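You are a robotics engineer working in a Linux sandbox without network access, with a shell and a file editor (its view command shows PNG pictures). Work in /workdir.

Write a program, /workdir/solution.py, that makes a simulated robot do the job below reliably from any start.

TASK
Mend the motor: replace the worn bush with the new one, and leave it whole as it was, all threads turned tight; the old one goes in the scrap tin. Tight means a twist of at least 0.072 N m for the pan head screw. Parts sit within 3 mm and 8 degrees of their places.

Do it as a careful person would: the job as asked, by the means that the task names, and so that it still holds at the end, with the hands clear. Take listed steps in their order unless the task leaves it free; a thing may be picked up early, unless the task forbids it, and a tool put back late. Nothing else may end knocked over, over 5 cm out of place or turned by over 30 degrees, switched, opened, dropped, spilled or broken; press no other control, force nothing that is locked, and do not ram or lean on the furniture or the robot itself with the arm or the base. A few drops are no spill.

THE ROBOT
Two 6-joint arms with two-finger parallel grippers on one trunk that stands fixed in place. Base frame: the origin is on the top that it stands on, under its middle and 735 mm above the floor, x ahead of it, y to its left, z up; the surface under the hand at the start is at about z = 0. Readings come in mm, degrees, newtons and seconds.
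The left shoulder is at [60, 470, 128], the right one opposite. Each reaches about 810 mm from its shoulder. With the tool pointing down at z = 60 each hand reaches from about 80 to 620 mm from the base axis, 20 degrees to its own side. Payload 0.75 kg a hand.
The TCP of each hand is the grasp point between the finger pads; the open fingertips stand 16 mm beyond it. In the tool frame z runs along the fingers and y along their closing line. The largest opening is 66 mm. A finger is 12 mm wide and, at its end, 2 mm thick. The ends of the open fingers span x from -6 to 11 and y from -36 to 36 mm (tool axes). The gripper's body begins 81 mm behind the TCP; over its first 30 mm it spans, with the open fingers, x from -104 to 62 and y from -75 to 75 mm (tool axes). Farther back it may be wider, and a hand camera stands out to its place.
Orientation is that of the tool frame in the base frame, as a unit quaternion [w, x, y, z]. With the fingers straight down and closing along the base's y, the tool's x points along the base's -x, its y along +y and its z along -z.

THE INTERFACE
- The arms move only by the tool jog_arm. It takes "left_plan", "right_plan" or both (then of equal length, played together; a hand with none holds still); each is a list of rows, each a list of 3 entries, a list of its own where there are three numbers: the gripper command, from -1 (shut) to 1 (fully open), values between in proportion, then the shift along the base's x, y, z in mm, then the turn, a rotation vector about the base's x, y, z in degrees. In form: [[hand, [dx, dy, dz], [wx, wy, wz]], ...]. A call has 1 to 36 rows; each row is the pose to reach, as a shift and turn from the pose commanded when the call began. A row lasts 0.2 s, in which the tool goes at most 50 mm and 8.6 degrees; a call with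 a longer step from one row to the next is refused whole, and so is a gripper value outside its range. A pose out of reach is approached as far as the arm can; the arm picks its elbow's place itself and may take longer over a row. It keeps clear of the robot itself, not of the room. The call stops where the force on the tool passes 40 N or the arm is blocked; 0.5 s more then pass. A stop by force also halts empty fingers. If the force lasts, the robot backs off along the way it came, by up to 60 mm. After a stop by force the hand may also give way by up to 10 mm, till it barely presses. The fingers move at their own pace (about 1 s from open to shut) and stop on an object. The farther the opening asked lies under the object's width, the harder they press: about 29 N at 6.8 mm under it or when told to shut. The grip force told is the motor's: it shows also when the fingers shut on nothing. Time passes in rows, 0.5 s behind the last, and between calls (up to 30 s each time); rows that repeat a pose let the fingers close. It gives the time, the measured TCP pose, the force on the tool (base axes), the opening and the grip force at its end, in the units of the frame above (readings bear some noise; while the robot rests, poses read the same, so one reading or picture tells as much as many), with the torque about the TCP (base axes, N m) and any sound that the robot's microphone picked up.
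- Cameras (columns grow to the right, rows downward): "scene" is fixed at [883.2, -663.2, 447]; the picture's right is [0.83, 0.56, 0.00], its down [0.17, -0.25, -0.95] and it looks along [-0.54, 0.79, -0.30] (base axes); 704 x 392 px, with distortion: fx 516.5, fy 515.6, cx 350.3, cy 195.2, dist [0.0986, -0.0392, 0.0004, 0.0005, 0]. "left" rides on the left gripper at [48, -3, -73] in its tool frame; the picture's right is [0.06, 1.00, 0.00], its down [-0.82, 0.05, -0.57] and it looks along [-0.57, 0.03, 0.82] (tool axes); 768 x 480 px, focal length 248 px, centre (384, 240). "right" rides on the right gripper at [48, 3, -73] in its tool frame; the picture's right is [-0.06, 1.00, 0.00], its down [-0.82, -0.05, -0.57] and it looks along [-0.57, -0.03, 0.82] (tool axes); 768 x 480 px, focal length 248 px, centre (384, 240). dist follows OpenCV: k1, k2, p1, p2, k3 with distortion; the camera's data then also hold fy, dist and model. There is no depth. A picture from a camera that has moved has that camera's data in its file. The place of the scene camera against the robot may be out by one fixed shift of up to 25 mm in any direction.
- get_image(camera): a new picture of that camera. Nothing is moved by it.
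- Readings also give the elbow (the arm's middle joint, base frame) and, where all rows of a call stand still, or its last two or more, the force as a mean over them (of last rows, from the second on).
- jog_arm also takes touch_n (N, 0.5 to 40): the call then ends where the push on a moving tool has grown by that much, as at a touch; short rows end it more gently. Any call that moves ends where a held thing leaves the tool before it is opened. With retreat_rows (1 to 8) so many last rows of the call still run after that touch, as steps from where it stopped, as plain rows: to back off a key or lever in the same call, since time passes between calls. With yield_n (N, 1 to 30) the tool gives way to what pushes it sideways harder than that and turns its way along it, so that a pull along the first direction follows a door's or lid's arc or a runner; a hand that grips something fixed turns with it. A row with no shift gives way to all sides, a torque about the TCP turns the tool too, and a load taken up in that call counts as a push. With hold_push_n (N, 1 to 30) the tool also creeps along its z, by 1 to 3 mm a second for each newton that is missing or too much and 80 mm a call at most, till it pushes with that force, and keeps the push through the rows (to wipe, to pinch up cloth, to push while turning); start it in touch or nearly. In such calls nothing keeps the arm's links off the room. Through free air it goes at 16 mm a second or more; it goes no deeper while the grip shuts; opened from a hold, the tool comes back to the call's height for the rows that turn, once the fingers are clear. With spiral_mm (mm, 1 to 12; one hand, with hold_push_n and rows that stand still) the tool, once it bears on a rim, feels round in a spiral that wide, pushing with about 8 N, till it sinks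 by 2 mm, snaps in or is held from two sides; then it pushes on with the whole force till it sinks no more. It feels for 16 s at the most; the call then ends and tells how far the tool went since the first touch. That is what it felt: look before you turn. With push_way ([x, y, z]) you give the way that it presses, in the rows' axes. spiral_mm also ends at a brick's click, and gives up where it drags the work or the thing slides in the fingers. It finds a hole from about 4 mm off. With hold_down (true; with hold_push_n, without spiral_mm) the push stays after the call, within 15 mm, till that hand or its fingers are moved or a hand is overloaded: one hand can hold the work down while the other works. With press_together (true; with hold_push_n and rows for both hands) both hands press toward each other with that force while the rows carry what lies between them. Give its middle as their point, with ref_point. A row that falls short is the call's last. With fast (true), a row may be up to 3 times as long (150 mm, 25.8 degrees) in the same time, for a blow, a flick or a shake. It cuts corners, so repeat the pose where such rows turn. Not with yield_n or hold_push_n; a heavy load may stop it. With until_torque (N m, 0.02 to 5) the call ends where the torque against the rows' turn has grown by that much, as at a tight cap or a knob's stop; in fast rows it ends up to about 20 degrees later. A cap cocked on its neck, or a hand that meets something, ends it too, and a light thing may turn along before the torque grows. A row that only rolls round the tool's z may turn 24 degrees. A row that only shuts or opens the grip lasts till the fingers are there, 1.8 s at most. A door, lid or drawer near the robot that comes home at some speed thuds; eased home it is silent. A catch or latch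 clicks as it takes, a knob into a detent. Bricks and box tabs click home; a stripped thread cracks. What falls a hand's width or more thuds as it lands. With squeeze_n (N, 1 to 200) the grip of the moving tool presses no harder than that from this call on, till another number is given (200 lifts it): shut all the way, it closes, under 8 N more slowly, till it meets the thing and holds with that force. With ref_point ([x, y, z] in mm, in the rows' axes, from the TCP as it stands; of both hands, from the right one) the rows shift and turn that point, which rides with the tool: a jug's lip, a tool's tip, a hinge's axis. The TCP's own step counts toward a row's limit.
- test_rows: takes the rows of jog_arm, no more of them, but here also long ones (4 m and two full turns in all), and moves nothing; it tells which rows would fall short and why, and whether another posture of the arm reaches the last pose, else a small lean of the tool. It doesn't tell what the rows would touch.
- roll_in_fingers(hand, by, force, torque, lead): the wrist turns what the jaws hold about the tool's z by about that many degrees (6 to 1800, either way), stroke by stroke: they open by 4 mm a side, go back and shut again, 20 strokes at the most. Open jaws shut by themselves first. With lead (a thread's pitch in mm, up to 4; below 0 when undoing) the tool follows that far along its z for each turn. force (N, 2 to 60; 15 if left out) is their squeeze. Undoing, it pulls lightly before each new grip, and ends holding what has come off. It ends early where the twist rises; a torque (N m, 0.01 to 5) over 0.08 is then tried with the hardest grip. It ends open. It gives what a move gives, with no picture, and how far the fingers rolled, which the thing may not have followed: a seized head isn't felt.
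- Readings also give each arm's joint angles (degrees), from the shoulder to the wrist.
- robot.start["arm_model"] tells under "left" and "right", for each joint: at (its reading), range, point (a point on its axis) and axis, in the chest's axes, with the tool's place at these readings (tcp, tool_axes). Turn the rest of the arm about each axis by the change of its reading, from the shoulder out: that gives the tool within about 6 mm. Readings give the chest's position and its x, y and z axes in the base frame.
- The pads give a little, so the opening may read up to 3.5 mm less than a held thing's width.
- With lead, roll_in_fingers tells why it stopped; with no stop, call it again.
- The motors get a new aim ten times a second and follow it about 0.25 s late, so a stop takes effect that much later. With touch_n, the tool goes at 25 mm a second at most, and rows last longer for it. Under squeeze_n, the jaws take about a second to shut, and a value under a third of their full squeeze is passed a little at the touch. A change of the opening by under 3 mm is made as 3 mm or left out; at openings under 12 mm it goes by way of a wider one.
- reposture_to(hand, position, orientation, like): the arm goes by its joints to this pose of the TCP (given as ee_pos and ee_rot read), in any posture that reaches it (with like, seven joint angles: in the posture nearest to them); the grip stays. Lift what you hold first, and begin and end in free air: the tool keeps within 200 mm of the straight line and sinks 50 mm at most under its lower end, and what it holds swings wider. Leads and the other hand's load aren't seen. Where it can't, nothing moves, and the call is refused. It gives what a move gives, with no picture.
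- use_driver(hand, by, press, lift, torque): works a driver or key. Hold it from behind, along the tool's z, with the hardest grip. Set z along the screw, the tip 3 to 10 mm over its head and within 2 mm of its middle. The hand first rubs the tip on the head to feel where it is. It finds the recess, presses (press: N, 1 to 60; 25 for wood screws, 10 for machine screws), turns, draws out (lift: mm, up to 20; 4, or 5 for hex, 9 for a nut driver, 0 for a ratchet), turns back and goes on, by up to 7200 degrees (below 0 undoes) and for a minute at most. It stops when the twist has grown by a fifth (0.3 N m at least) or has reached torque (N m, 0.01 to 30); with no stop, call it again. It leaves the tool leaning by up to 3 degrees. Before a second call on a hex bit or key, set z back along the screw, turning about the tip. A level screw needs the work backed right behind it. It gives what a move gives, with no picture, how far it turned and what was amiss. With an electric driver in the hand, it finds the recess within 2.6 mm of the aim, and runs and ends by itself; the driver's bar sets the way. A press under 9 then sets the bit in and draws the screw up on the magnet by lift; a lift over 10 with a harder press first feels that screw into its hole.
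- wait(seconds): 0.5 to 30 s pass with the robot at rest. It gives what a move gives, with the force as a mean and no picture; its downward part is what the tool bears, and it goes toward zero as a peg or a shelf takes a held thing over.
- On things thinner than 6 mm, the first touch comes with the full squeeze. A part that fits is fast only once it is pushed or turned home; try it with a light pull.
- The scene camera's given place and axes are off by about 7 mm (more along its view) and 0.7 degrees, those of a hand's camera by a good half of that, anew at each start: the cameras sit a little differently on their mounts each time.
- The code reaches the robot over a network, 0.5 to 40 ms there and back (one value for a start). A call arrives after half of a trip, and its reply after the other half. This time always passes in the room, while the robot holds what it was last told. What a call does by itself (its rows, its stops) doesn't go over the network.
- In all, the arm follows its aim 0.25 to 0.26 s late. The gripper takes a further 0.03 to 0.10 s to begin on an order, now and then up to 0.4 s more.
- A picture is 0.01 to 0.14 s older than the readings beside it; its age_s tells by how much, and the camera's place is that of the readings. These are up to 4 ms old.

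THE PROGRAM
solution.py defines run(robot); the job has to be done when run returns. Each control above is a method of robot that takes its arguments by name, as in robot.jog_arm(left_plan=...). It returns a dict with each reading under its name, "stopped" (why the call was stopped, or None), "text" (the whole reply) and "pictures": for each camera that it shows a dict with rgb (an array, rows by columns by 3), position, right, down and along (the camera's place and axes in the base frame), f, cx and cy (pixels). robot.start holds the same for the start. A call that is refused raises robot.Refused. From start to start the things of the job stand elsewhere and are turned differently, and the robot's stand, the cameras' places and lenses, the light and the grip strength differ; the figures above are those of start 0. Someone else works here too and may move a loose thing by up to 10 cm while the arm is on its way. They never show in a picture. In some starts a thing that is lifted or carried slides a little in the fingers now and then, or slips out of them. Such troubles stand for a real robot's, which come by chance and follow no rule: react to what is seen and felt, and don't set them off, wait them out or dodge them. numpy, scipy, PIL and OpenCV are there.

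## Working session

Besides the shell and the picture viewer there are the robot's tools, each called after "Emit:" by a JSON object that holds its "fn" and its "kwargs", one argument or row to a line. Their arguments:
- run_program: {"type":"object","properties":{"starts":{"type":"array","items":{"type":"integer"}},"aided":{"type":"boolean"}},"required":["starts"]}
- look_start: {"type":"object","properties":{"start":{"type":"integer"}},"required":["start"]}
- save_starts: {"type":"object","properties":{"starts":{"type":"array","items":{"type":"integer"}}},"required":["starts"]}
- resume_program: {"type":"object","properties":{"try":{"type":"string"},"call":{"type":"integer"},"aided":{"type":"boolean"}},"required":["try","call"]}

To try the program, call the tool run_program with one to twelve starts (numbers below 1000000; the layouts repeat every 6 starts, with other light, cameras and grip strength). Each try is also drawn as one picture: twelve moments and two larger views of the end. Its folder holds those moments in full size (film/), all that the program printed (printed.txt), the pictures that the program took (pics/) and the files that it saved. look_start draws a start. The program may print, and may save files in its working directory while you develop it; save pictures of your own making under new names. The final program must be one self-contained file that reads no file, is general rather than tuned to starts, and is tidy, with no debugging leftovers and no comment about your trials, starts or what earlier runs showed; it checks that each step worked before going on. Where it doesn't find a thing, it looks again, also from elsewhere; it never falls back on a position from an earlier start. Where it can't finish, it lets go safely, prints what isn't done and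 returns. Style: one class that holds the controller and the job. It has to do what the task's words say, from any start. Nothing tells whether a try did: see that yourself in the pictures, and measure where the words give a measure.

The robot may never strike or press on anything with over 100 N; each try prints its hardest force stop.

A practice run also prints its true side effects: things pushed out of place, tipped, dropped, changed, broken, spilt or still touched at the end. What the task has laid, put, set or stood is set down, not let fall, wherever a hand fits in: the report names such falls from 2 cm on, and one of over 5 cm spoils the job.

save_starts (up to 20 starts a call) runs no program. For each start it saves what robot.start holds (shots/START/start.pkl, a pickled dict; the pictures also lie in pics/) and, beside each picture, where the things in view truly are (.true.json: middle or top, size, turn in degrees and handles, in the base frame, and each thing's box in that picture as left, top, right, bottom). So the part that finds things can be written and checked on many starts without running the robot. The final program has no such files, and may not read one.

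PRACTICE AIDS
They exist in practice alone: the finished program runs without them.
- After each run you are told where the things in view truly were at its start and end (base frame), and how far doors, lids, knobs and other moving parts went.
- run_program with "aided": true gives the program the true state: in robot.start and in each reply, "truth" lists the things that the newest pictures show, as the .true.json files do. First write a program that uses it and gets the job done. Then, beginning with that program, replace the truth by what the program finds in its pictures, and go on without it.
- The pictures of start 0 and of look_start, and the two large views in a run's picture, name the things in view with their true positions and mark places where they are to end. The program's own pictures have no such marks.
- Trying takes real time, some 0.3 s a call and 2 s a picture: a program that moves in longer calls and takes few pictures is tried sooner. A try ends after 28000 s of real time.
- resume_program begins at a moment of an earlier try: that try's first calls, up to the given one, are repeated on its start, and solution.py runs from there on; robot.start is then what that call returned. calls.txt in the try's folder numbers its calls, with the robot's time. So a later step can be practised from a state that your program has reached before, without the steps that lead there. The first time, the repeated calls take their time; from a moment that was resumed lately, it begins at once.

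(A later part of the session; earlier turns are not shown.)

Emit:
{"fn": "run_program", "kwargs": {
  "starts": [1,2,3,4,5,6,7,8,9,10,12,22],
  "aided": true
}}

```text
start 1: the program ran to its end; ended at 50 s after 35 calls; force stops 0; side effects: none; picture: runs/034_start1/film.png
truly, at the start (base frame, mm): new bush middle [480.0, 100.0, 22.0], turned 90.0 degrees; vented end cap middle [430.0, -50.0, 104.0], turned 90.0 degrees; pan head screw middle [405.0, -25.0, 110.0], turned 90.0 degrees; pan head screw middle [405.0, -75.0, 110.0], turned 90.0 degrees; pan head screw middle [455.0, -75.0, 110.0], turned 90.0 degrees; pan head screw middle [455.0, -25.0, 110.0], turned 90.0 degrees; scrap tin top [390.0, 250.0, 16.0], turned 90.0 degrees; motor leaflet middle [164.0, -117.0, 133.0], turned 90.0 degrees; customer motor middle [415.0, -50.0, 87.0], turned 90.0 degrees; scrap tin middle [390.0, 250.0, 23.0], turned 90.0 degrees; motor service board middle [460.0, -50.0, 19.0], turned 90.0 degrees; service screwdriver middle [560.0, 240.0, 27.0], turned -90.0 degrees
truly, at the end (base frame, mm): new bush middle [480.0, 100.0, 22.0], turned 90.0 degrees; oil slinger middle [430.0, -50.0, 114.0], turned 90.0 degrees; vented end cap middle [430.0, -50.0, 104.0], turned 90.0 degrees; bush retainer middle [430.0, -50.0, 95.0], turned 90.0 degrees; pan head screw middle [405.0, -25.0, 110.0], turned 90.0 degrees; pan head screw middle [405.0, -75.0, 110.0], turned 90.0 degrees; pan head screw middle [455.0, -75.0, 110.0], turned 90.0 degrees; pan head screw middle [455.0, -25.0, 110.0], turned 90.0 degrees; scrap tin top [390.0, 250.0, 16.0], turned 90.0 degrees; customer motor middle [415.0, -50.0, 87.0], turned 90.0 degrees; motor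 service board middle [460.0, -50.0, 19.0], turned 90.0 degrees; motor leaflet middle [164.0, -117.0, 133.0], turned 90.0 degrees; scrap tin middle [390.0, 250.0, 23.0], turned 90.0 degrees; service screwdriver middle [560.0, 240.0, 27.0], turned -90.0 degrees
in go
    h='left'; s.learn_arm(h,s.motor); s.checkpoint('cal')
              ~~~~~~~~~~~^^^^^^^^^^^
  File "solution.py", line 809, in learn_arm
    self.travel(hand, motor[:3] + short * back + height * UP, lean, roll)
    ~~~~~~~~~~~^^^^^^^^^^^^^^^^^^^^^^^^^^^^^^^^^^^^^^^^^^^^^^^^^^^^^^^^^^
  File "solution.py", line 331, in travel
    return self.follow(hand, poses, **options)
           ~~~~~~~~~~~^^^^^^^^^^^^^^^^^^^^^^^^
  File "solution.py", line 292, in follow
    raise Unfinished(f"a place is out of the {hand} arm's reach")
<run_path>.Unfinished: a place is out of the left arm's reach

start 2: the program ran to its end; ended at 51 s after 35 calls; force stops 0; side effects: none; picture: runs/034_start2/film.png
truly, at the start (base frame, mm): new bush middle [480.0, 100.0, 22.0], turned 90.0 degrees; oil slinger middle [430.0, -50.0, 114.0], turned 90.0 degrees; vented end cap middle [430.0, -50.0, 104.0], turned 90.0 degrees; bush retainer middle [430.0, -50.0, 95.0], turned 90.0 degrees; pan head screw middle [405.0, -24.0, 110.0], turned 90.0 degrees; pan head screw middle [405.0, -75.0, 110.0], turned 90.0 degrees; pan head screw middle [455.0, -75.0, 110.0], turned 90.0 degrees; pan head screw middle [455.0, -24.0, 110.0], turned 90.0 degrees; scrap tin top [390.0, 250.0, 16.0], turned 90.0 degrees; motor leaflet middle [175.0, -35.0, 133.0], turned 88.0 degrees; customer motor middle [415.0, -50.0, 87.0], turned 90.0 degrees; motor service board middle [460.0, -50.0, 19.0], turned 90.0 degrees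; scrap tin middle [390.0, 250.0, 23.0], turned 90.0 degrees; service screwdriver middle [560.0, 240.0, 27.0], turned -90.0 degrees
truly, at the end (base frame, mm): new bush middle [480.0, 100.0, 22.0], turned 90.0 degrees; oil slinger middle [430.0, -50.0, 114.0], turned 90.0 degrees; vented end cap middle [430.0, -50.0, 104.0], turned 90.0 degrees; bush retainer middle [430.0, -50.0, 95.0], turned 90.0 degrees; pan head screw middle [405.0, -24.0, 110.0], turned 90.0 degrees; pan head screw middle [405.0, -75.0, 110.0], turned 90.0 degrees; pan head screw middle [455.0, -75.0, 110.0], turned 90.0 degrees; pan head screw middle [455.0, -24.0, 110.0], turned 90.0 degrees; scrap tin top [390.0, 250.0, 16.0], turned 90.0 degrees; customer motor middle [415.0, -50.0, 87.0], turned 90.0 degrees; motor service board middle [460.0, -50.0, 19.0], turned 90.0 degrees; motor leaflet middle [175.0, -35.0, 133.0], turned 88.0 degrees; scrap tin middle [390.0, 250.0, 23.0], turned 90.0 degrees; service screwdriver middle [560.0, 240.0, 27.0], turned -90.0 degrees
in go
    h='left'; s.learn_arm(h,s.motor); s.checkpoint('cal')
              ~~~~~~~~~~~^^^^^^^^^^^
  File "solution.py", line 809, in learn_arm
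    self.travel(hand, motor[:3] + short * back + height * UP, lean, roll)
    ~~~~~~~~~~~^^^^^^^^^^^^^^^^^^^^^^^^^^^^^^^^^^^^^^^^^^^^^^^^^^^^^^^^^^
  File "solution.py", line 331, in travel
    return self.follow(hand, poses, **options)
           ~~~~~~~~~~~^^^^^^^^^^^^^^^^^^^^^^^^
  File "solution.py", line 292, in follow
    raise Unfinished(f"a place is out of the {hand} arm's reach")
<run_path>.Unfinished: a place is out of the left arm's reach

start 3: the program ran to its end; ended at 52 s after 38 calls; force stops 0; side effects: none; picture: runs/034_start3/film.png
truly, at the start (base frame, mm): new bush middle [480.0, 100.0, 22.0], turned 90.0 degrees; vented end cap middle [430.0, -50.0, 104.0], turned 90.0 degrees; pan head screw middle [405.0, -75.0, 110.0], turned 90.0 degrees; pan head screw middle [455.0, -75.0, 110.0], turned 90.0 degrees; pan head screw middle [455.0, -24.0, 110.0], turned 90.0 degrees; scrap tin top [390.0, 250.0, 16.0], turned 90.0 degrees; motor leaflet middle [180.0, -73.0, 133.0], turned 88.0 degrees; customer motor middle [415.0, -50.0, 87.0], turned 90.0 degrees; scrap tin middle [390.0, 250.0, 23.0], turned 90.0 degrees; motor service board middle [460.0, -50.0, 19.0], turned 90.0 degrees; service screwdriver middle [560.0, 240.0, 27.0], turned -90.0 degrees
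truly, at the end (base frame, mm): new bush middle [480.0, 100.0, 22.0], turned 90.0 degrees; oil slinger middle [430.0, -50.0, 114.0], turned 90.0 degrees; vented end cap middle [430.0, -50.0, 104.0], turned 90.0 degrees; bush retainer middle [430.0, -50.0, 95.0], turned 90.0 degrees; pan head screw middle [405.0, -24.0, 110.0], turned 90.0 degrees; pan head screw middle [405.0, -75.0, 110.0], turned 90.0 degrees; pan head screw middle [455.0, -75.0, 110.0], turned 90.0 degrees; pan head screw middle [455.0, -24.0, 110.0], turned 90.0 degrees; customer motor middle [415.0, -50.0, 87.0], turned 90.0 degrees; motor service board middle [460.0, -50.0, 19.0], turned 90.0 degrees; motor leaflet middle [180.0, -73.0, 133.0], turned 88.0 degrees; scrap tin middle [390.0, 250.0, 23.0], turned 90.0 degrees; service screwdriver middle [560.0, 240.0, 27.0], turned -90.0 degrees
in go
    h='left'; s.learn_arm(h,s.motor); s.checkpoint('cal')
              ~~~~~~~~~~~^^^^^^^^^^^
  File "solution.py", line 809, in learn_arm
    self.travel(hand, motor[:3] + short * back + height * UP, lean, roll)
    ~~~~~~~~~~~^^^^^^^^^^^^^^^^^^^^^^^^^^^^^^^^^^^^^^^^^^^^^^^^^^^^^^^^^^
  File "solution.py", line 331, in travel
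    return self.follow(hand, poses, **options)
           ~~~~~~~~~~~^^^^^^^^^^^^^^^^^^^^^^^^
  File "solution.py", line 292, in follow
    raise Unfinished(f"a place is out of the {hand} arm's reach")
<run_path>.Unfinished: a place is out of the left arm's reach

start 4: the program ran to its end; ended at 50 s after 35 calls; force stops 0; side effects: none; picture: runs/034_start4/film.png
truly, at the start (base frame, mm): new bush middle [480.0, 100.0, 22.0], turned 90.0 degrees; vented end cap middle [430.0, -50.0, 104.0], turned 90.0 degrees; bush retainer middle [430.0, -50.0, 95.0], turned 90.0 degrees; pan head screw middle [405.0, -24.0, 110.0], turned 90.0 degrees; pan head screw middle [405.0, -75.0, 110.0], turned 90.0 degrees; pan head screw middle [455.0, -75.0, 110.0], turned 90.0 degrees; pan head screw middle [455.0, -24.0, 110.0], turned 90.0 degrees; scrap tin top [390.0, 250.0, 16.0], turned 90.0 degrees; motor leaflet middle [167.0, -18.0, 133.0], turned 88.0 degrees; scrap tin middle [390.0, 250.0, 23.0], turned 90.0 degrees; customer motor middle [415.0, -50.0, 87.0], turned 90.0 degrees; motor service board middle [460.0, -50.0, 19.0], turned 90.0 degrees; service screwdriver middle [560.0, 240.0, 27.0], turned -90.0 degrees
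truly, at the end (base frame, mm): new bush middle [480.0, 100.0, 22.0], turned 90.0 degrees; oil slinger middle [430.0, -50.0, 114.0], turned 90.0 degrees; vented end cap middle [430.0, -50.0, 104.0], turned 90.0 degrees; bush retainer middle [430.0, -50.0, 95.0], turned 90.0 degrees; pan head screw middle [405.0, -24.0, 110.0], turned 90.0 degrees; pan head screw middle [405.0, -75.0, 110.0], turned 90.0 degrees; pan head screw middle [455.0, -75.0, 110.0], turned 90.0 degrees; pan head screw middle [455.0, -24.0, 110.0], turned 90.0 degrees; scrap tin top [390.0, 250.0, 16.0], turned 90.0 degrees; customer motor middle [415.0, -50.0, 87.0], turned 90.0 degrees; motor service board middle [460.0, -50.0, 19.0], turned 90.0 degrees; motor leaflet middle [167.0, -18.0, 133.0], turned 88.0 degrees; scrap tin middle [390.0, 250.0, 23.0], turned 90.0 degrees; service screwdriver middle [560.0, 240.0, 27.0], turned -90.0 degrees
in go
    h='left'; s.learn_arm(h,s.motor); s.checkpoint('cal')
              ~~~~~~~~~~~^^^^^^^^^^^
  File "solution.py", line 809, in learn_arm
    self.travel(hand, motor[:3] + short * back + height * UP, lean, roll)
    ~~~~~~~~~~~^^^^^^^^^^^^^^^^^^^^^^^^^^^^^^^^^^^^^^^^^^^^^^^^^^^^^^^^^^
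  File "solution.py", line 331, in travel
    return self.follow(hand, poses, **options)
           ~~~~~~~~~~~^^^^^^^^^^^^^^^^^^^^^^^^
  File "solution.py", line 292, in follow
    raise Unfinished(f"a place is out of the {hand} arm's reach")
<run_path>.Unfinished: a place is out of the left arm's reach

start 5: the program ran to its end; ended at 50 s after 37 calls; force stops 0; side effects: none; picture: runs/034_start5/film.png
truly, at the start (base frame, mm): new bush middle [480.0, 100.0, 22.0], turned 90.0 degrees; oil slinger middle [430.0, -50.0, 114.0], turned 90.0 degrees; vented end cap middle [430.0, -50.0, 104.0], turned 90.0 degrees; bush retainer middle [430.0, -50.0, 95.0], turned 90.0 degrees; pan head screw middle [405.0, -75.0, 110.0], turned 90.0 degrees; pan head screw middle [455.0, -75.0, 110.0], turned 90.0 degrees; pan head screw middle [455.0, -25.0, 110.0], turned 90.0 degrees; scrap tin top [390.0, 250.0, 16.0], turned 90.0 degrees; motor leaflet middle [173.0, -116.0, 133.0], turned 89.0 degrees; customer motor middle [415.0, -50.0, 87.0], turned 90.0 degrees; scrap tin middle [390.0, 250.0, 23.0], turned 90.0 degrees; motor service board middle [460.0, -50.0, 19.0], turned 90.0 degrees; service screwdriver middle [560.0, 240.0, 27.0], turned -90.0 degrees
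truly, at the end (base frame, mm): new bush middle [480.0, 100.0, 22.0], turned 90.0 degrees; oil slinger middle [430.0, -50.0, 114.0], turned 90.0 degrees; vented end cap middle [430.0, -50.0, 104.0], turned 90.0 degrees; bush retainer middle [430.0, -50.0, 95.0], turned 90.0 degrees; pan head screw middle [405.0, -25.0, 110.0], turned 90.0 degrees; pan head screw middle [405.0, -75.0, 110.0], turned 90.0 degrees; pan head screw middle [455.0, -75.0, 110.0], turned 90.0 degrees; pan head screw middle [455.0, -25.0, 110.0], turned 90.0 degrees; scrap tin top [390.0, 250.0, 16.0], turned 90.0 degrees; customer motor middle [415.0, -50.0, 87.0], turned 90.0 degrees; motor service board middle [460.0, -50.0, 19.0], turned 90.0 degrees; motor leaflet middle [173.0, -116.0, 133.0], turned 89.0 degrees; scrap tin middle [390.0, 250.0, 23.0], turned 90.0 degrees; service screwdriver middle [560.0, 240.0, 27.0], turned -90.0 degrees
in go
    h='left'; s.learn_arm(h,s.motor); s.checkpoint('cal')
              ~~~~~~~~~~~^^^^^^^^^^^
  File "solution.py", line 809, in learn_arm
    self.travel(hand, motor[:3] + short * back + height * UP, lean, roll)
    ~~~~~~~~~~~^^^^^^^^^^^^^^^^^^^^^^^^^^^^^^^^^^^^^^^^^^^^^^^^^^^^^^^^^^
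  File "solution.py", line 331, in travel
    return self.follow(hand, poses, **options)
           ~~~~~~~~~~~^^^^^^^^^^^^^^^^^^^^^^^^
  File "solution.py", line 292, in follow
    raise Unfinished(f"a place is out of the {hand} arm's reach")
<run_path>.Unfinished: a place is out of the left arm's reach

start 6: the program ran to its end; ended at 50 s after 35 calls; force stops 0; side effects: none; picture: runs/034_start6/film.png
truly, at the start (base frame, mm): new bush middle [480.0, 100.0, 22.0], turned 90.0 degrees; oil slinger middle [430.0, -50.0, 114.0], turned 90.0 degrees; vented end cap middle [430.0, -50.0, 104.0], turned 90.0 degrees; bush retainer middle [430.0, -50.0, 95.0], turned 90.0 degrees; pan head screw middle [405.0, -24.0, 110.0], turned 90.0 degrees; pan head screw middle [405.0, -75.0, 110.0], turned 90.0 degrees; pan head screw middle [455.0, -75.0, 110.0], turned 90.0 degrees; pan head screw middle [455.0, -24.0, 110.0], turned 90.0 degrees; scrap tin top [390.0, 250.0, 16.0], turned 90.0 degrees; motor leaflet middle [170.0, -113.0, 133.0], turned 88.0 degrees; customer motor middle [415.0, -50.0, 87.0], turned 90.0 degrees; scrap tin middle [390.0, 250.0, 23.0], turned 90.0 degrees; motor service board middle [460.0, -50.0, 19.0], turned 90.0 degrees; service screwdriver middle [560.0, 240.0, 27.0], turned -90.0 degrees
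truly, at the end (base frame, mm): new bush middle [480.0, 100.0, 22.0], turned 90.0 degrees; oil slinger middle [430.0, -50.0, 114.0], turned 90.0 degrees; vented end cap middle [430.0, -50.0, 104.0], turned 90.0 degrees; bush retainer middle [430.0, -50.0, 95.0], turned 90.0 degrees; pan head screw middle [405.0, -24.0, 110.0], turned 90.0 degrees; pan head screw middle [405.0, -75.0, 110.0], turned 90.0 degrees; pan head screw middle [455.0, -75.0, 110.0], turned 90.0 degrees; pan head screw middle [455.0, -24.0, 110.0], turned 90.0 degrees; scrap tin top [390.0, 250.0, 16.0], turned 90.0 degrees; customer motor middle [415.0, -50.0, 87.0], turned 90.0 degrees; motor service board middle [460.0, -50.0, 19.0], turned 90.0 degrees; motor leaflet middle [170.0, -113.0, 133.0], turned 88.0 degrees; scrap tin middle [390.0, 250.0, 23.0], turned 90.0 degrees; service screwdriver middle [560.0, 240.0, 27.0], turned -90.0 degrees
in go
    h='left'; s.learn_arm(h,s.motor); s.checkpoint('cal')
              ~~~~~~~~~~~^^^^^^^^^^^
  File "solution.py", line 809, in learn_arm
    self.travel(hand, motor[:3] + short * back + height * UP, lean, roll)
    ~~~~~~~~~~~^^^^^^^^^^^^^^^^^^^^^^^^^^^^^^^^^^^^^^^^^^^^^^^^^^^^^^^^^^
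  File "solution.py", line 331, in travel
    return self.follow(hand, poses, **options)
           ~~~~~~~~~~~^^^^^^^^^^^^^^^^^^^^^^^^
  File "solution.py", line 292, in follow
    raise Unfinished(f"a place is out of the {hand} arm's reach")
<run_path>.Unfinished: a place is out of the left arm's reach

start 7: the program ran to its end; ended at 50 s after 35 calls; force stops 0; side effects: none; picture: runs/034_start7/film.png
truly, at the start (base frame, mm): new bush middle [480.0, 100.0, 22.0], turned 90.0 degrees; oil slinger middle [430.0, -50.0, 114.0], turned 90.0 degrees; vented end cap middle [430.0, -50.0, 104.0], turned 90.0 degrees; bush retainer middle [430.0, -50.0, 95.0], turned 90.0 degrees; pan head screw middle [405.0, -24.0, 110.0], turned 90.0 degrees; pan head screw middle [405.0, -75.0, 110.0], turned 90.0 degrees; pan head screw middle [455.0, -75.0, 110.0], turned 90.0 degrees; pan head screw middle [455.0, -24.0, 110.0], turned 90.0 degrees; scrap tin top [390.0, 250.0, 16.0], turned 90.0 degrees; motor leaflet middle [164.0, -117.0, 133.0], turned 90.0 degrees; customer motor middle [415.0, -50.0, 87.0], turned 90.0 degrees; motor service board middle [460.0, -50.0, 19.0], turned 90.0 degrees; scrap tin middle [390.0, 250.0, 23.0], turned 90.0 degrees; service screwdriver middle [560.0, 240.0, 27.0], turned -90.0 degrees
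truly, at the end (base frame, mm): new bush middle [480.0, 100.0, 22.0], turned 90.0 degrees; oil slinger middle [430.0, -50.0, 114.0], turned 90.0 degrees; vented end cap middle [430.0, -50.0, 104.0], turned 90.0 degrees; bush retainer middle [430.0, -50.0, 95.0], turned 90.0 degrees; pan head screw middle [405.0, -24.0, 110.0], turned 90.0 degrees; pan head screw middle [405.0, -75.0, 110.0], turned 90.0 degrees; pan head screw middle [455.0, -75.0, 110.0], turned 90.0 degrees; pan head screw middle [455.0, -24.0, 110.0], turned 90.0 degrees; scrap tin top [390.0, 250.0, 16.0], turned 90.0 degrees; customer motor middle [415.0, -50.0, 87.0], turned 90.0 degrees; motor service board middle [460.0, -50.0, 19.0], turned 90.0 degrees; motor leaflet middle [164.0, -117.0, 133.0], turned 90.0 degrees; scrap tin middle [390.0, 250.0, 23.0], turned 90.0 degrees; service screwdriver middle [560.0, 240.0, 27.0], turned -90.0 degrees
in go
    h='left'; s.learn_arm(h,s.motor); s.checkpoint('cal')
              ~~~~~~~~~~~^^^^^^^^^^^
  File "solution.py", line 809, in learn_arm
    self.travel(hand, motor[:3] + short * back + height * UP, lean, roll)
    ~~~~~~~~~~~^^^^^^^^^^^^^^^^^^^^^^^^^^^^^^^^^^^^^^^^^^^^^^^^^^^^^^^^^^
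  File "solution.py", line 331, in travel
    return self.follow(hand, poses, **options)
           ~~~~~~~~~~~^^^^^^^^^^^^^^^^^^^^^^^^
  File "solution.py", line 292, in follow
    raise Unfinished(f"a place is out of the {hand} arm's reach")
<run_path>.Unfinished: a place is out of the left arm's reach

start 8: the program ran to its end; ended at 50 s after 35 calls; force stops 0; side effects: none; picture: runs/034_start8/film.png
truly, at the start (base frame, mm): new bush middle [480.0, 100.0, 22.0], turned 90.0 degrees; oil slinger middle [430.0, -50.0, 114.0], turned 90.0 degrees; vented end cap middle [430.0, -50.0, 104.0], turned 90.0 degrees; bush retainer middle [430.0, -50.0, 95.0], turned 90.0 degrees; pan head screw middle [405.0, -75.0, 110.0], turned 90.0 degrees; pan head screw middle [455.0, -75.0, 110.0], turned 90.0 degrees; pan head screw middle [455.0, -25.0, 110.0], turned 90.0 degrees; scrap tin top [390.0, 250.0, 16.0], turned 90.0 degrees; motor leaflet middle [175.0, -35.0, 133.0], turned 88.0 degrees; customer motor middle [415.0, -50.0, 87.0], turned 90.0 degrees; scrap tin middle [390.0, 250.0, 23.0], turned 90.0 degrees; motor service board middle [460.0, -50.0, 19.0], turned 90.0 degrees; service screwdriver middle [560.0, 240.0, 27.0], turned -90.0 degrees
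truly, at the end (base frame, mm): new bush middle [480.0, 100.0, 22.0], turned 90.0 degrees; oil slinger middle [430.0, -50.0, 114.0], turned 90.0 degrees; vented end cap middle [430.0, -50.0, 104.0], turned 90.0 degrees; bush retainer middle [430.0, -50.0, 95.0], turned 90.0 degrees; pan head screw middle [405.0, -25.0, 110.0], turned 90.0 degrees; pan head screw middle [405.0, -75.0, 110.0], turned 90.0 degrees; pan head screw middle [455.0, -75.0, 110.0], turned 90.0 degrees; pan head screw middle [455.0, -25.0, 110.0], turned 90.0 degrees; scrap tin top [390.0, 250.0, 16.0], turned 90.0 degrees; customer motor middle [415.0, -50.0, 87.0], turned 90.0 degrees; motor service board middle [460.0, -50.0, 19.0], turned 90.0 degrees; motor leaflet middle [175.0, -35.0, 133.0], turned 88.0 degrees; scrap tin middle [390.0, 250.0, 23.0], turned 90.0 degrees; service screwdriver middle [560.0, 240.0, 27.0], turned -90.0 degrees
in go
    h='left'; s.learn_arm(h,s.motor); s.checkpoint('cal')
              ~~~~~~~~~~~^^^^^^^^^^^
  File "solution.py", line 809, in learn_arm
    self.travel(hand, motor[:3] + short * back + height * UP, lean, roll)
    ~~~~~~~~~~~^^^^^^^^^^^^^^^^^^^^^^^^^^^^^^^^^^^^^^^^^^^^^^^^^^^^^^^^^^
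  File "solution.py", line 331, in travel
    return self.follow(hand, poses, **options)
           ~~~~~~~~~~~^^^^^^^^^^^^^^^^^^^^^^^^
  File "solution.py", line 292, in follow
    raise Unfinished(f"a place is out of the {hand} arm's reach")
<run_path>.Unfinished: a place is out of the left arm's reach

start 9: the program ran to its end; ended at 52 s after 38 calls; force stops 0; side effects: none; picture: runs/034_start9/film.png
truly, at the start (base frame, mm): new bush middle [480.0, 100.0, 22.0], turned 90.0 degrees; oil slinger middle [430.0, -50.0, 114.0], turned 90.0 degrees; vented end cap middle [430.0, -50.0, 104.0], turned 90.0 degrees; bush retainer middle [430.0, -50.0, 95.0], turned 90.0 degrees; pan head screw middle [405.0, -75.0, 110.0], turned 90.0 degrees; pan head screw middle [455.0, -75.0, 110.0], turned 90.0 degrees; pan head screw middle [455.0, -24.0, 110.0], turned 90.0 degrees; scrap tin top [390.0, 250.0, 16.0], turned 90.0 degrees; motor leaflet middle [180.0, -73.0, 133.0], turned 88.0 degrees; customer motor middle [415.0, -50.0, 87.0], turned 90.0 degrees; motor service board middle [460.0, -50.0, 19.0], turned 90.0 degrees; scrap tin middle [390.0, 250.0, 23.0], turned 90.0 degrees; service screwdriver middle [560.0, 240.0, 27.0], turned -90.0 degrees
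truly, at the end (base frame, mm): new bush middle [480.0, 100.0, 22.0], turned 90.0 degrees; oil slinger middle [430.0, -50.0, 114.0], turned 90.0 degrees; vented end cap middle [430.0, -50.0, 104.0], turned 90.0 degrees; bush retainer middle [430.0, -50.0, 95.0], turned 90.0 degrees; pan head screw middle [405.0, -24.0, 110.0], turned 90.0 degrees; pan head screw middle [405.0, -75.0, 110.0], turned 90.0 degrees; pan head screw middle [455.0, -75.0, 110.0], turned 90.0 degrees; pan head screw middle [455.0, -24.0, 110.0], turned 90.0 degrees; scrap tin top [390.0, 250.0, 16.0], turned 90.0 degrees; customer motor middle [415.0, -50.0, 87.0], turned 90.0 degrees; motor service board middle [460.0, -50.0, 19.0], turned 90.0 degrees; motor leaflet middle [180.0, -73.0, 133.0], turned 88.0 degrees; scrap tin middle [390.0, 250.0, 23.0], turned 90.0 degrees; service screwdriver middle [560.0, 240.0, 27.0], turned -90.0 degrees
in go
    h='left'; s.learn_arm(h,s.motor); s.checkpoint('cal')
              ~~~~~~~~~~~^^^^^^^^^^^
  File "solution.py", line 809, in learn_arm
    self.travel(hand, motor[:3] + short * back + height * UP, lean, roll)
    ~~~~~~~~~~~^^^^^^^^^^^^^^^^^^^^^^^^^^^^^^^^^^^^^^^^^^^^^^^^^^^^^^^^^^
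  File "solution.py", line 331, in travel
    return self.follow(hand, poses, **options)
           ~~~~~~~~~~~^^^^^^^^^^^^^^^^^^^^^^^^
  File "solution.py", line 292, in follow
    raise Unfinished(f"a place is out of the {hand} arm's reach")
<run_path>.Unfinished: a place is out of the left arm's reach

start 10: the program ran to its end; ended at 51 s after 35 calls; force stops 0; side effects: none; picture: runs/034_start10/film.png
truly, at the start (base frame, mm): new bush middle [480.0, 100.0, 22.0], turned 90.0 degrees; oil slinger middle [430.0, -50.0, 114.0], turned 90.0 degrees; vented end cap middle [430.0, -50.0, 104.0], turned 90.0 degrees; bush retainer middle [430.0, -50.0, 95.0], turned 90.0 degrees; pan head screw middle [405.0, -24.0, 110.0], turned 90.0 degrees; pan head screw middle [405.0, -75.0, 110.0], turned 90.0 degrees; pan head screw middle [455.0, -75.0, 110.0], turned 90.0 degrees; pan head screw middle [455.0, -24.0, 110.0], turned 90.0 degrees; scrap tin top [390.0, 250.0, 16.0], turned 90.0 degrees; customer motor middle [415.0, -50.0, 87.0], turned 90.0 degrees; motor leaflet middle [167.0, -18.0, 133.0], turned 88.0 degrees; scrap tin middle [390.0, 250.0, 23.0], turned 90.0 degrees; motor service board middle [460.0, -50.0, 19.0], turned 90.0 degrees; service screwdriver middle [560.0, 240.0, 27.0], turned -90.0 degrees
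truly, at the end (base frame, mm): new bush middle [480.0, 100.0, 22.0], turned 90.0 degrees; oil slinger middle [430.0, -50.0, 114.0], turned 90.0 degrees; vented end cap middle [430.0, -50.0, 104.0], turned 90.0 degrees; bush retainer middle [430.0, -50.0, 95.0], turned 90.0 degrees; pan head screw middle [405.0, -24.0, 110.0], turned 90.0 degrees; pan head screw middle [405.0, -75.0, 110.0], turned 90.0 degrees; pan head screw middle [455.0, -75.0, 110.0], turned 90.0 degrees; pan head screw middle [455.0, -24.0, 110.0], turned 90.0 degrees; scrap tin top [390.0, 250.0, 16.0], turned 90.0 degrees; customer motor middle [415.0, -50.0, 87.0], turned 90.0 degrees; motor service board middle [460.0, -50.0, 19.0], turned 90.0 degrees; motor leaflet middle [167.0, -18.0, 133.0], turned 88.0 degrees; scrap tin middle [390.0, 250.0, 23.0], turned 90.0 degrees; service screwdriver middle [560.0, 240.0, 27.0], turned -90.0 degrees
in go
    h='left'; s.learn_arm(h,s.motor); s.checkpoint('cal')
              ~~~~~~~~~~~^^^^^^^^^^^
  File "solution.py", line 809, in learn_arm
    self.travel(hand, motor[:3] + short * back + height * UP, lean, roll)
    ~~~~~~~~~~~^^^^^^^^^^^^^^^^^^^^^^^^^^^^^^^^^^^^^^^^^^^^^^^^^^^^^^^^^^
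  File "solution.py", line 331, in travel
    return self.follow(hand, poses, **options)
           ~~~~~~~~~~~^^^^^^^^^^^^^^^^^^^^^^^^
  File "solution.py", line 292, in follow
    raise Unfinished(f"a place is out of the {hand} arm's reach")
<run_path>.Unfinished: a place is out of the left arm's reach

start 12: the program ran to its end; ended at 50 s after 35 calls; force stops 0; side effects: none; picture: runs/034_start12/film.png
truly, at the start (base frame, mm): new bush middle [480.0, 100.0, 22.0], turned 90.0 degrees; vented end cap middle [430.0, -50.0, 104.0], turned 90.0 degrees; pan head screw middle [405.0, -25.0, 110.0], turned 90.0 degrees; pan head screw middle [405.0, -75.0, 110.0], turned 90.0 degrees; pan head screw middle [455.0, -75.0, 110.0], turned 90.0 degrees; pan head screw middle [455.0, -25.0, 110.0], turned 90.0 degrees; scrap tin top [390.0, 250.0, 16.0], turned 90.0 degrees; motor leaflet middle [170.0, -113.0, 133.0], turned 88.0 degrees; customer motor middle [415.0, -50.0, 87.0], turned 90.0 degrees; scrap tin middle [390.0, 250.0, 23.0], turned 90.0 degrees; motor service board middle [460.0, -50.0, 19.0], turned 90.0 degrees; service screwdriver middle [560.0, 240.0, 27.0], turned -90.0 degrees
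truly, at the end (base frame, mm): new bush middle [480.0, 100.0, 22.0], turned 90.0 degrees; oil slinger middle [430.0, -50.0, 114.0], turned 90.0 degrees; vented end cap middle [430.0, -50.0, 104.0], turned 90.0 degrees; bush retainer middle [430.0, -50.0, 95.0], turned 90.0 degrees; pan head screw middle [405.0, -25.0, 110.0], turned 90.0 degrees; pan head screw middle [405.0, -75.0, 110.0], turned 90.0 degrees; pan head screw middle [455.0, -75.0, 110.0], turned 90.0 degrees; pan head screw middle [455.0, -25.0, 110.0], turned 90.0 degrees; scrap tin top [390.0, 250.0, 16.0], turned 90.0 degrees; customer motor middle [415.0, -50.0, 87.0], turned 90.0 degrees; motor service board middle [460.0, -50.0, 19.0], turned 90.0 degrees; motor leaflet middle [170.0, -113.0, 133.0], turned 88.0 degrees; scrap tin middle [390.0, 250.0, 23.0], turned 90.0 degrees; service screwdriver middle [560.0, 240.0, 27.0], turned -90.0 degrees
in go
    h='left'; s.learn_arm(h,s.motor); s.checkpoint('cal')
              ~~~~~~~~~~~^^^^^^^^^^^
  File "solution.py", line 809, in learn_arm
    self.travel(hand, motor[:3] + short * back + height * UP, lean, roll)
    ~~~~~~~~~~~^^^^^^^^^^^^^^^^^^^^^^^^^^^^^^^^^^^^^^^^^^^^^^^^^^^^^^^^^^
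  File "solution.py", line 331, in travel
    return self.follow(hand, poses, **options)
           ~~~~~~~~~~~^^^^^^^^^^^^^^^^^^^^^^^^
  File "solution.py", line 292, in follow
    raise Unfinished(f"a place is out of the {hand} arm's reach")
<run_path>.Unfinished: a place is out of the left arm's reach

start 22: the program ran to its end; ended at 51 s after 35 calls; force stops 0; side effects: none; picture: runs/034_start22/film.png
truly, at the start (base frame, mm): new bush middle [480.0, 100.0, 22.0], turned 90.0 degrees; oil slinger middle [430.0, -50.0, 114.0], turned 90.0 degrees; vented end cap middle [430.0, -50.0, 104.0], turned 90.0 degrees; pan head screw middle [405.0, -24.0, 110.0], turned 90.0 degrees; pan head screw middle [405.0, -75.0, 110.0], turned 90.0 degrees; pan head screw middle [455.0, -75.0, 110.0], turned 90.0 degrees; pan head screw middle [455.0, -24.0, 110.0], turned 90.0 degrees; scrap tin top [390.0, 250.0, 16.0], turned 90.0 degrees; motor leaflet middle [167.0, -18.0, 133.0], turned 88.0 degrees; scrap tin middle [390.0, 250.0, 23.0], turned 90.0 degrees; customer motor middle [415.0, -50.0, 87.0], turned 90.0 degrees; service screwdriver middle [560.0, 240.0, 27.0], turned -90.0 degrees; motor service board middle [460.0, -50.0, 19.0], turned 90.0 degrees
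truly, at the end (base frame, mm): new bush middle [480.0, 100.0, 22.0], turned 90.0 degrees; oil slinger middle [430.0, -50.0, 114.0], turned 90.0 degrees; vented end cap middle [430.0, -50.0, 104.0], turned 90.0 degrees; bush retainer middle [430.0, -50.0, 95.0], turned 90.0 degrees; pan head screw middle [405.0, -24.0, 110.0], turned 90.0 degrees; pan head screw middle [405.0, -75.0, 110.0], turned 90.0 degrees; pan head screw middle [455.0, -75.0, 110.0], turned 90.0 degrees; pan head screw middle [455.0, -24.0, 110.0], turned 90.0 degrees; scrap tin top [390.0, 250.0, 16.0], turned 90.0 degrees; customer motor middle [415.0, -50.0, 87.0], turned 90.0 degrees; motor service board middle [460.0, -50.0, 19.0], turned 90.0 degrees; motor leaflet middle [167.0, -18.0, 133.0], turned 88.0 degrees; scrap tin middle [390.0, 250.0, 23.0], turned 90.0 degrees; service screwdriver middle [560.0, 240.0, 27.0], turned -90.0 degrees
in go
    h='left'; s.learn_arm(h,s.motor); s.checkpoint('cal')
              ~~~~~~~~~~~^^^^^^^^^^^
  File "solution.py", line 809, in learn_arm
    self.travel(hand, motor[:3] + short * back + height * UP, lean, roll)
    ~~~~~~~~~~~^^^^^^^^^^^^^^^^^^^^^^^^^^^^^^^^^^^^^^^^^^^^^^^^^^^^^^^^^^
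  File "solution.py", line 331, in travel
    return self.follow(hand, poses, **options)
           ~~~~~~~~~~~^^^^^^^^^^^^^^^^^^^^^^^^
  File "solution.py", line 292, in follow
    raise Unfinished(f"a place is out of the {hand} arm's reach")
<run_path>.Unfinished: a place is out of the left arm's reach
```

```bash
cd /workdir; ls; ls dev; wc -l dev/core.py
```

```text
L
__pycache__
dev
mk.sh
pics
runs
shots
solution.py
start0
an1.py
an10.py
an11.py
an12.py
an13.py
an2.py
an3.py
an4.py
an5.py
an6.py
an7.py
an8.py
an9.py
base0.py
base1.py
core.py
core_v1.py
devtools.py
exp1.py
exp10.py
exp11.py
exp12.py
exp13.py
exp14.py
exp15.py
exp16.py
exp17.py
exp18.py
exp19.py
exp2.py
exp20.py
exp3.py
exp4.py
exp5.py
exp6.py
exp7.py
exp8.py
exp9.py
kin.py
view.py
vis.py
835 dev/core.py
```

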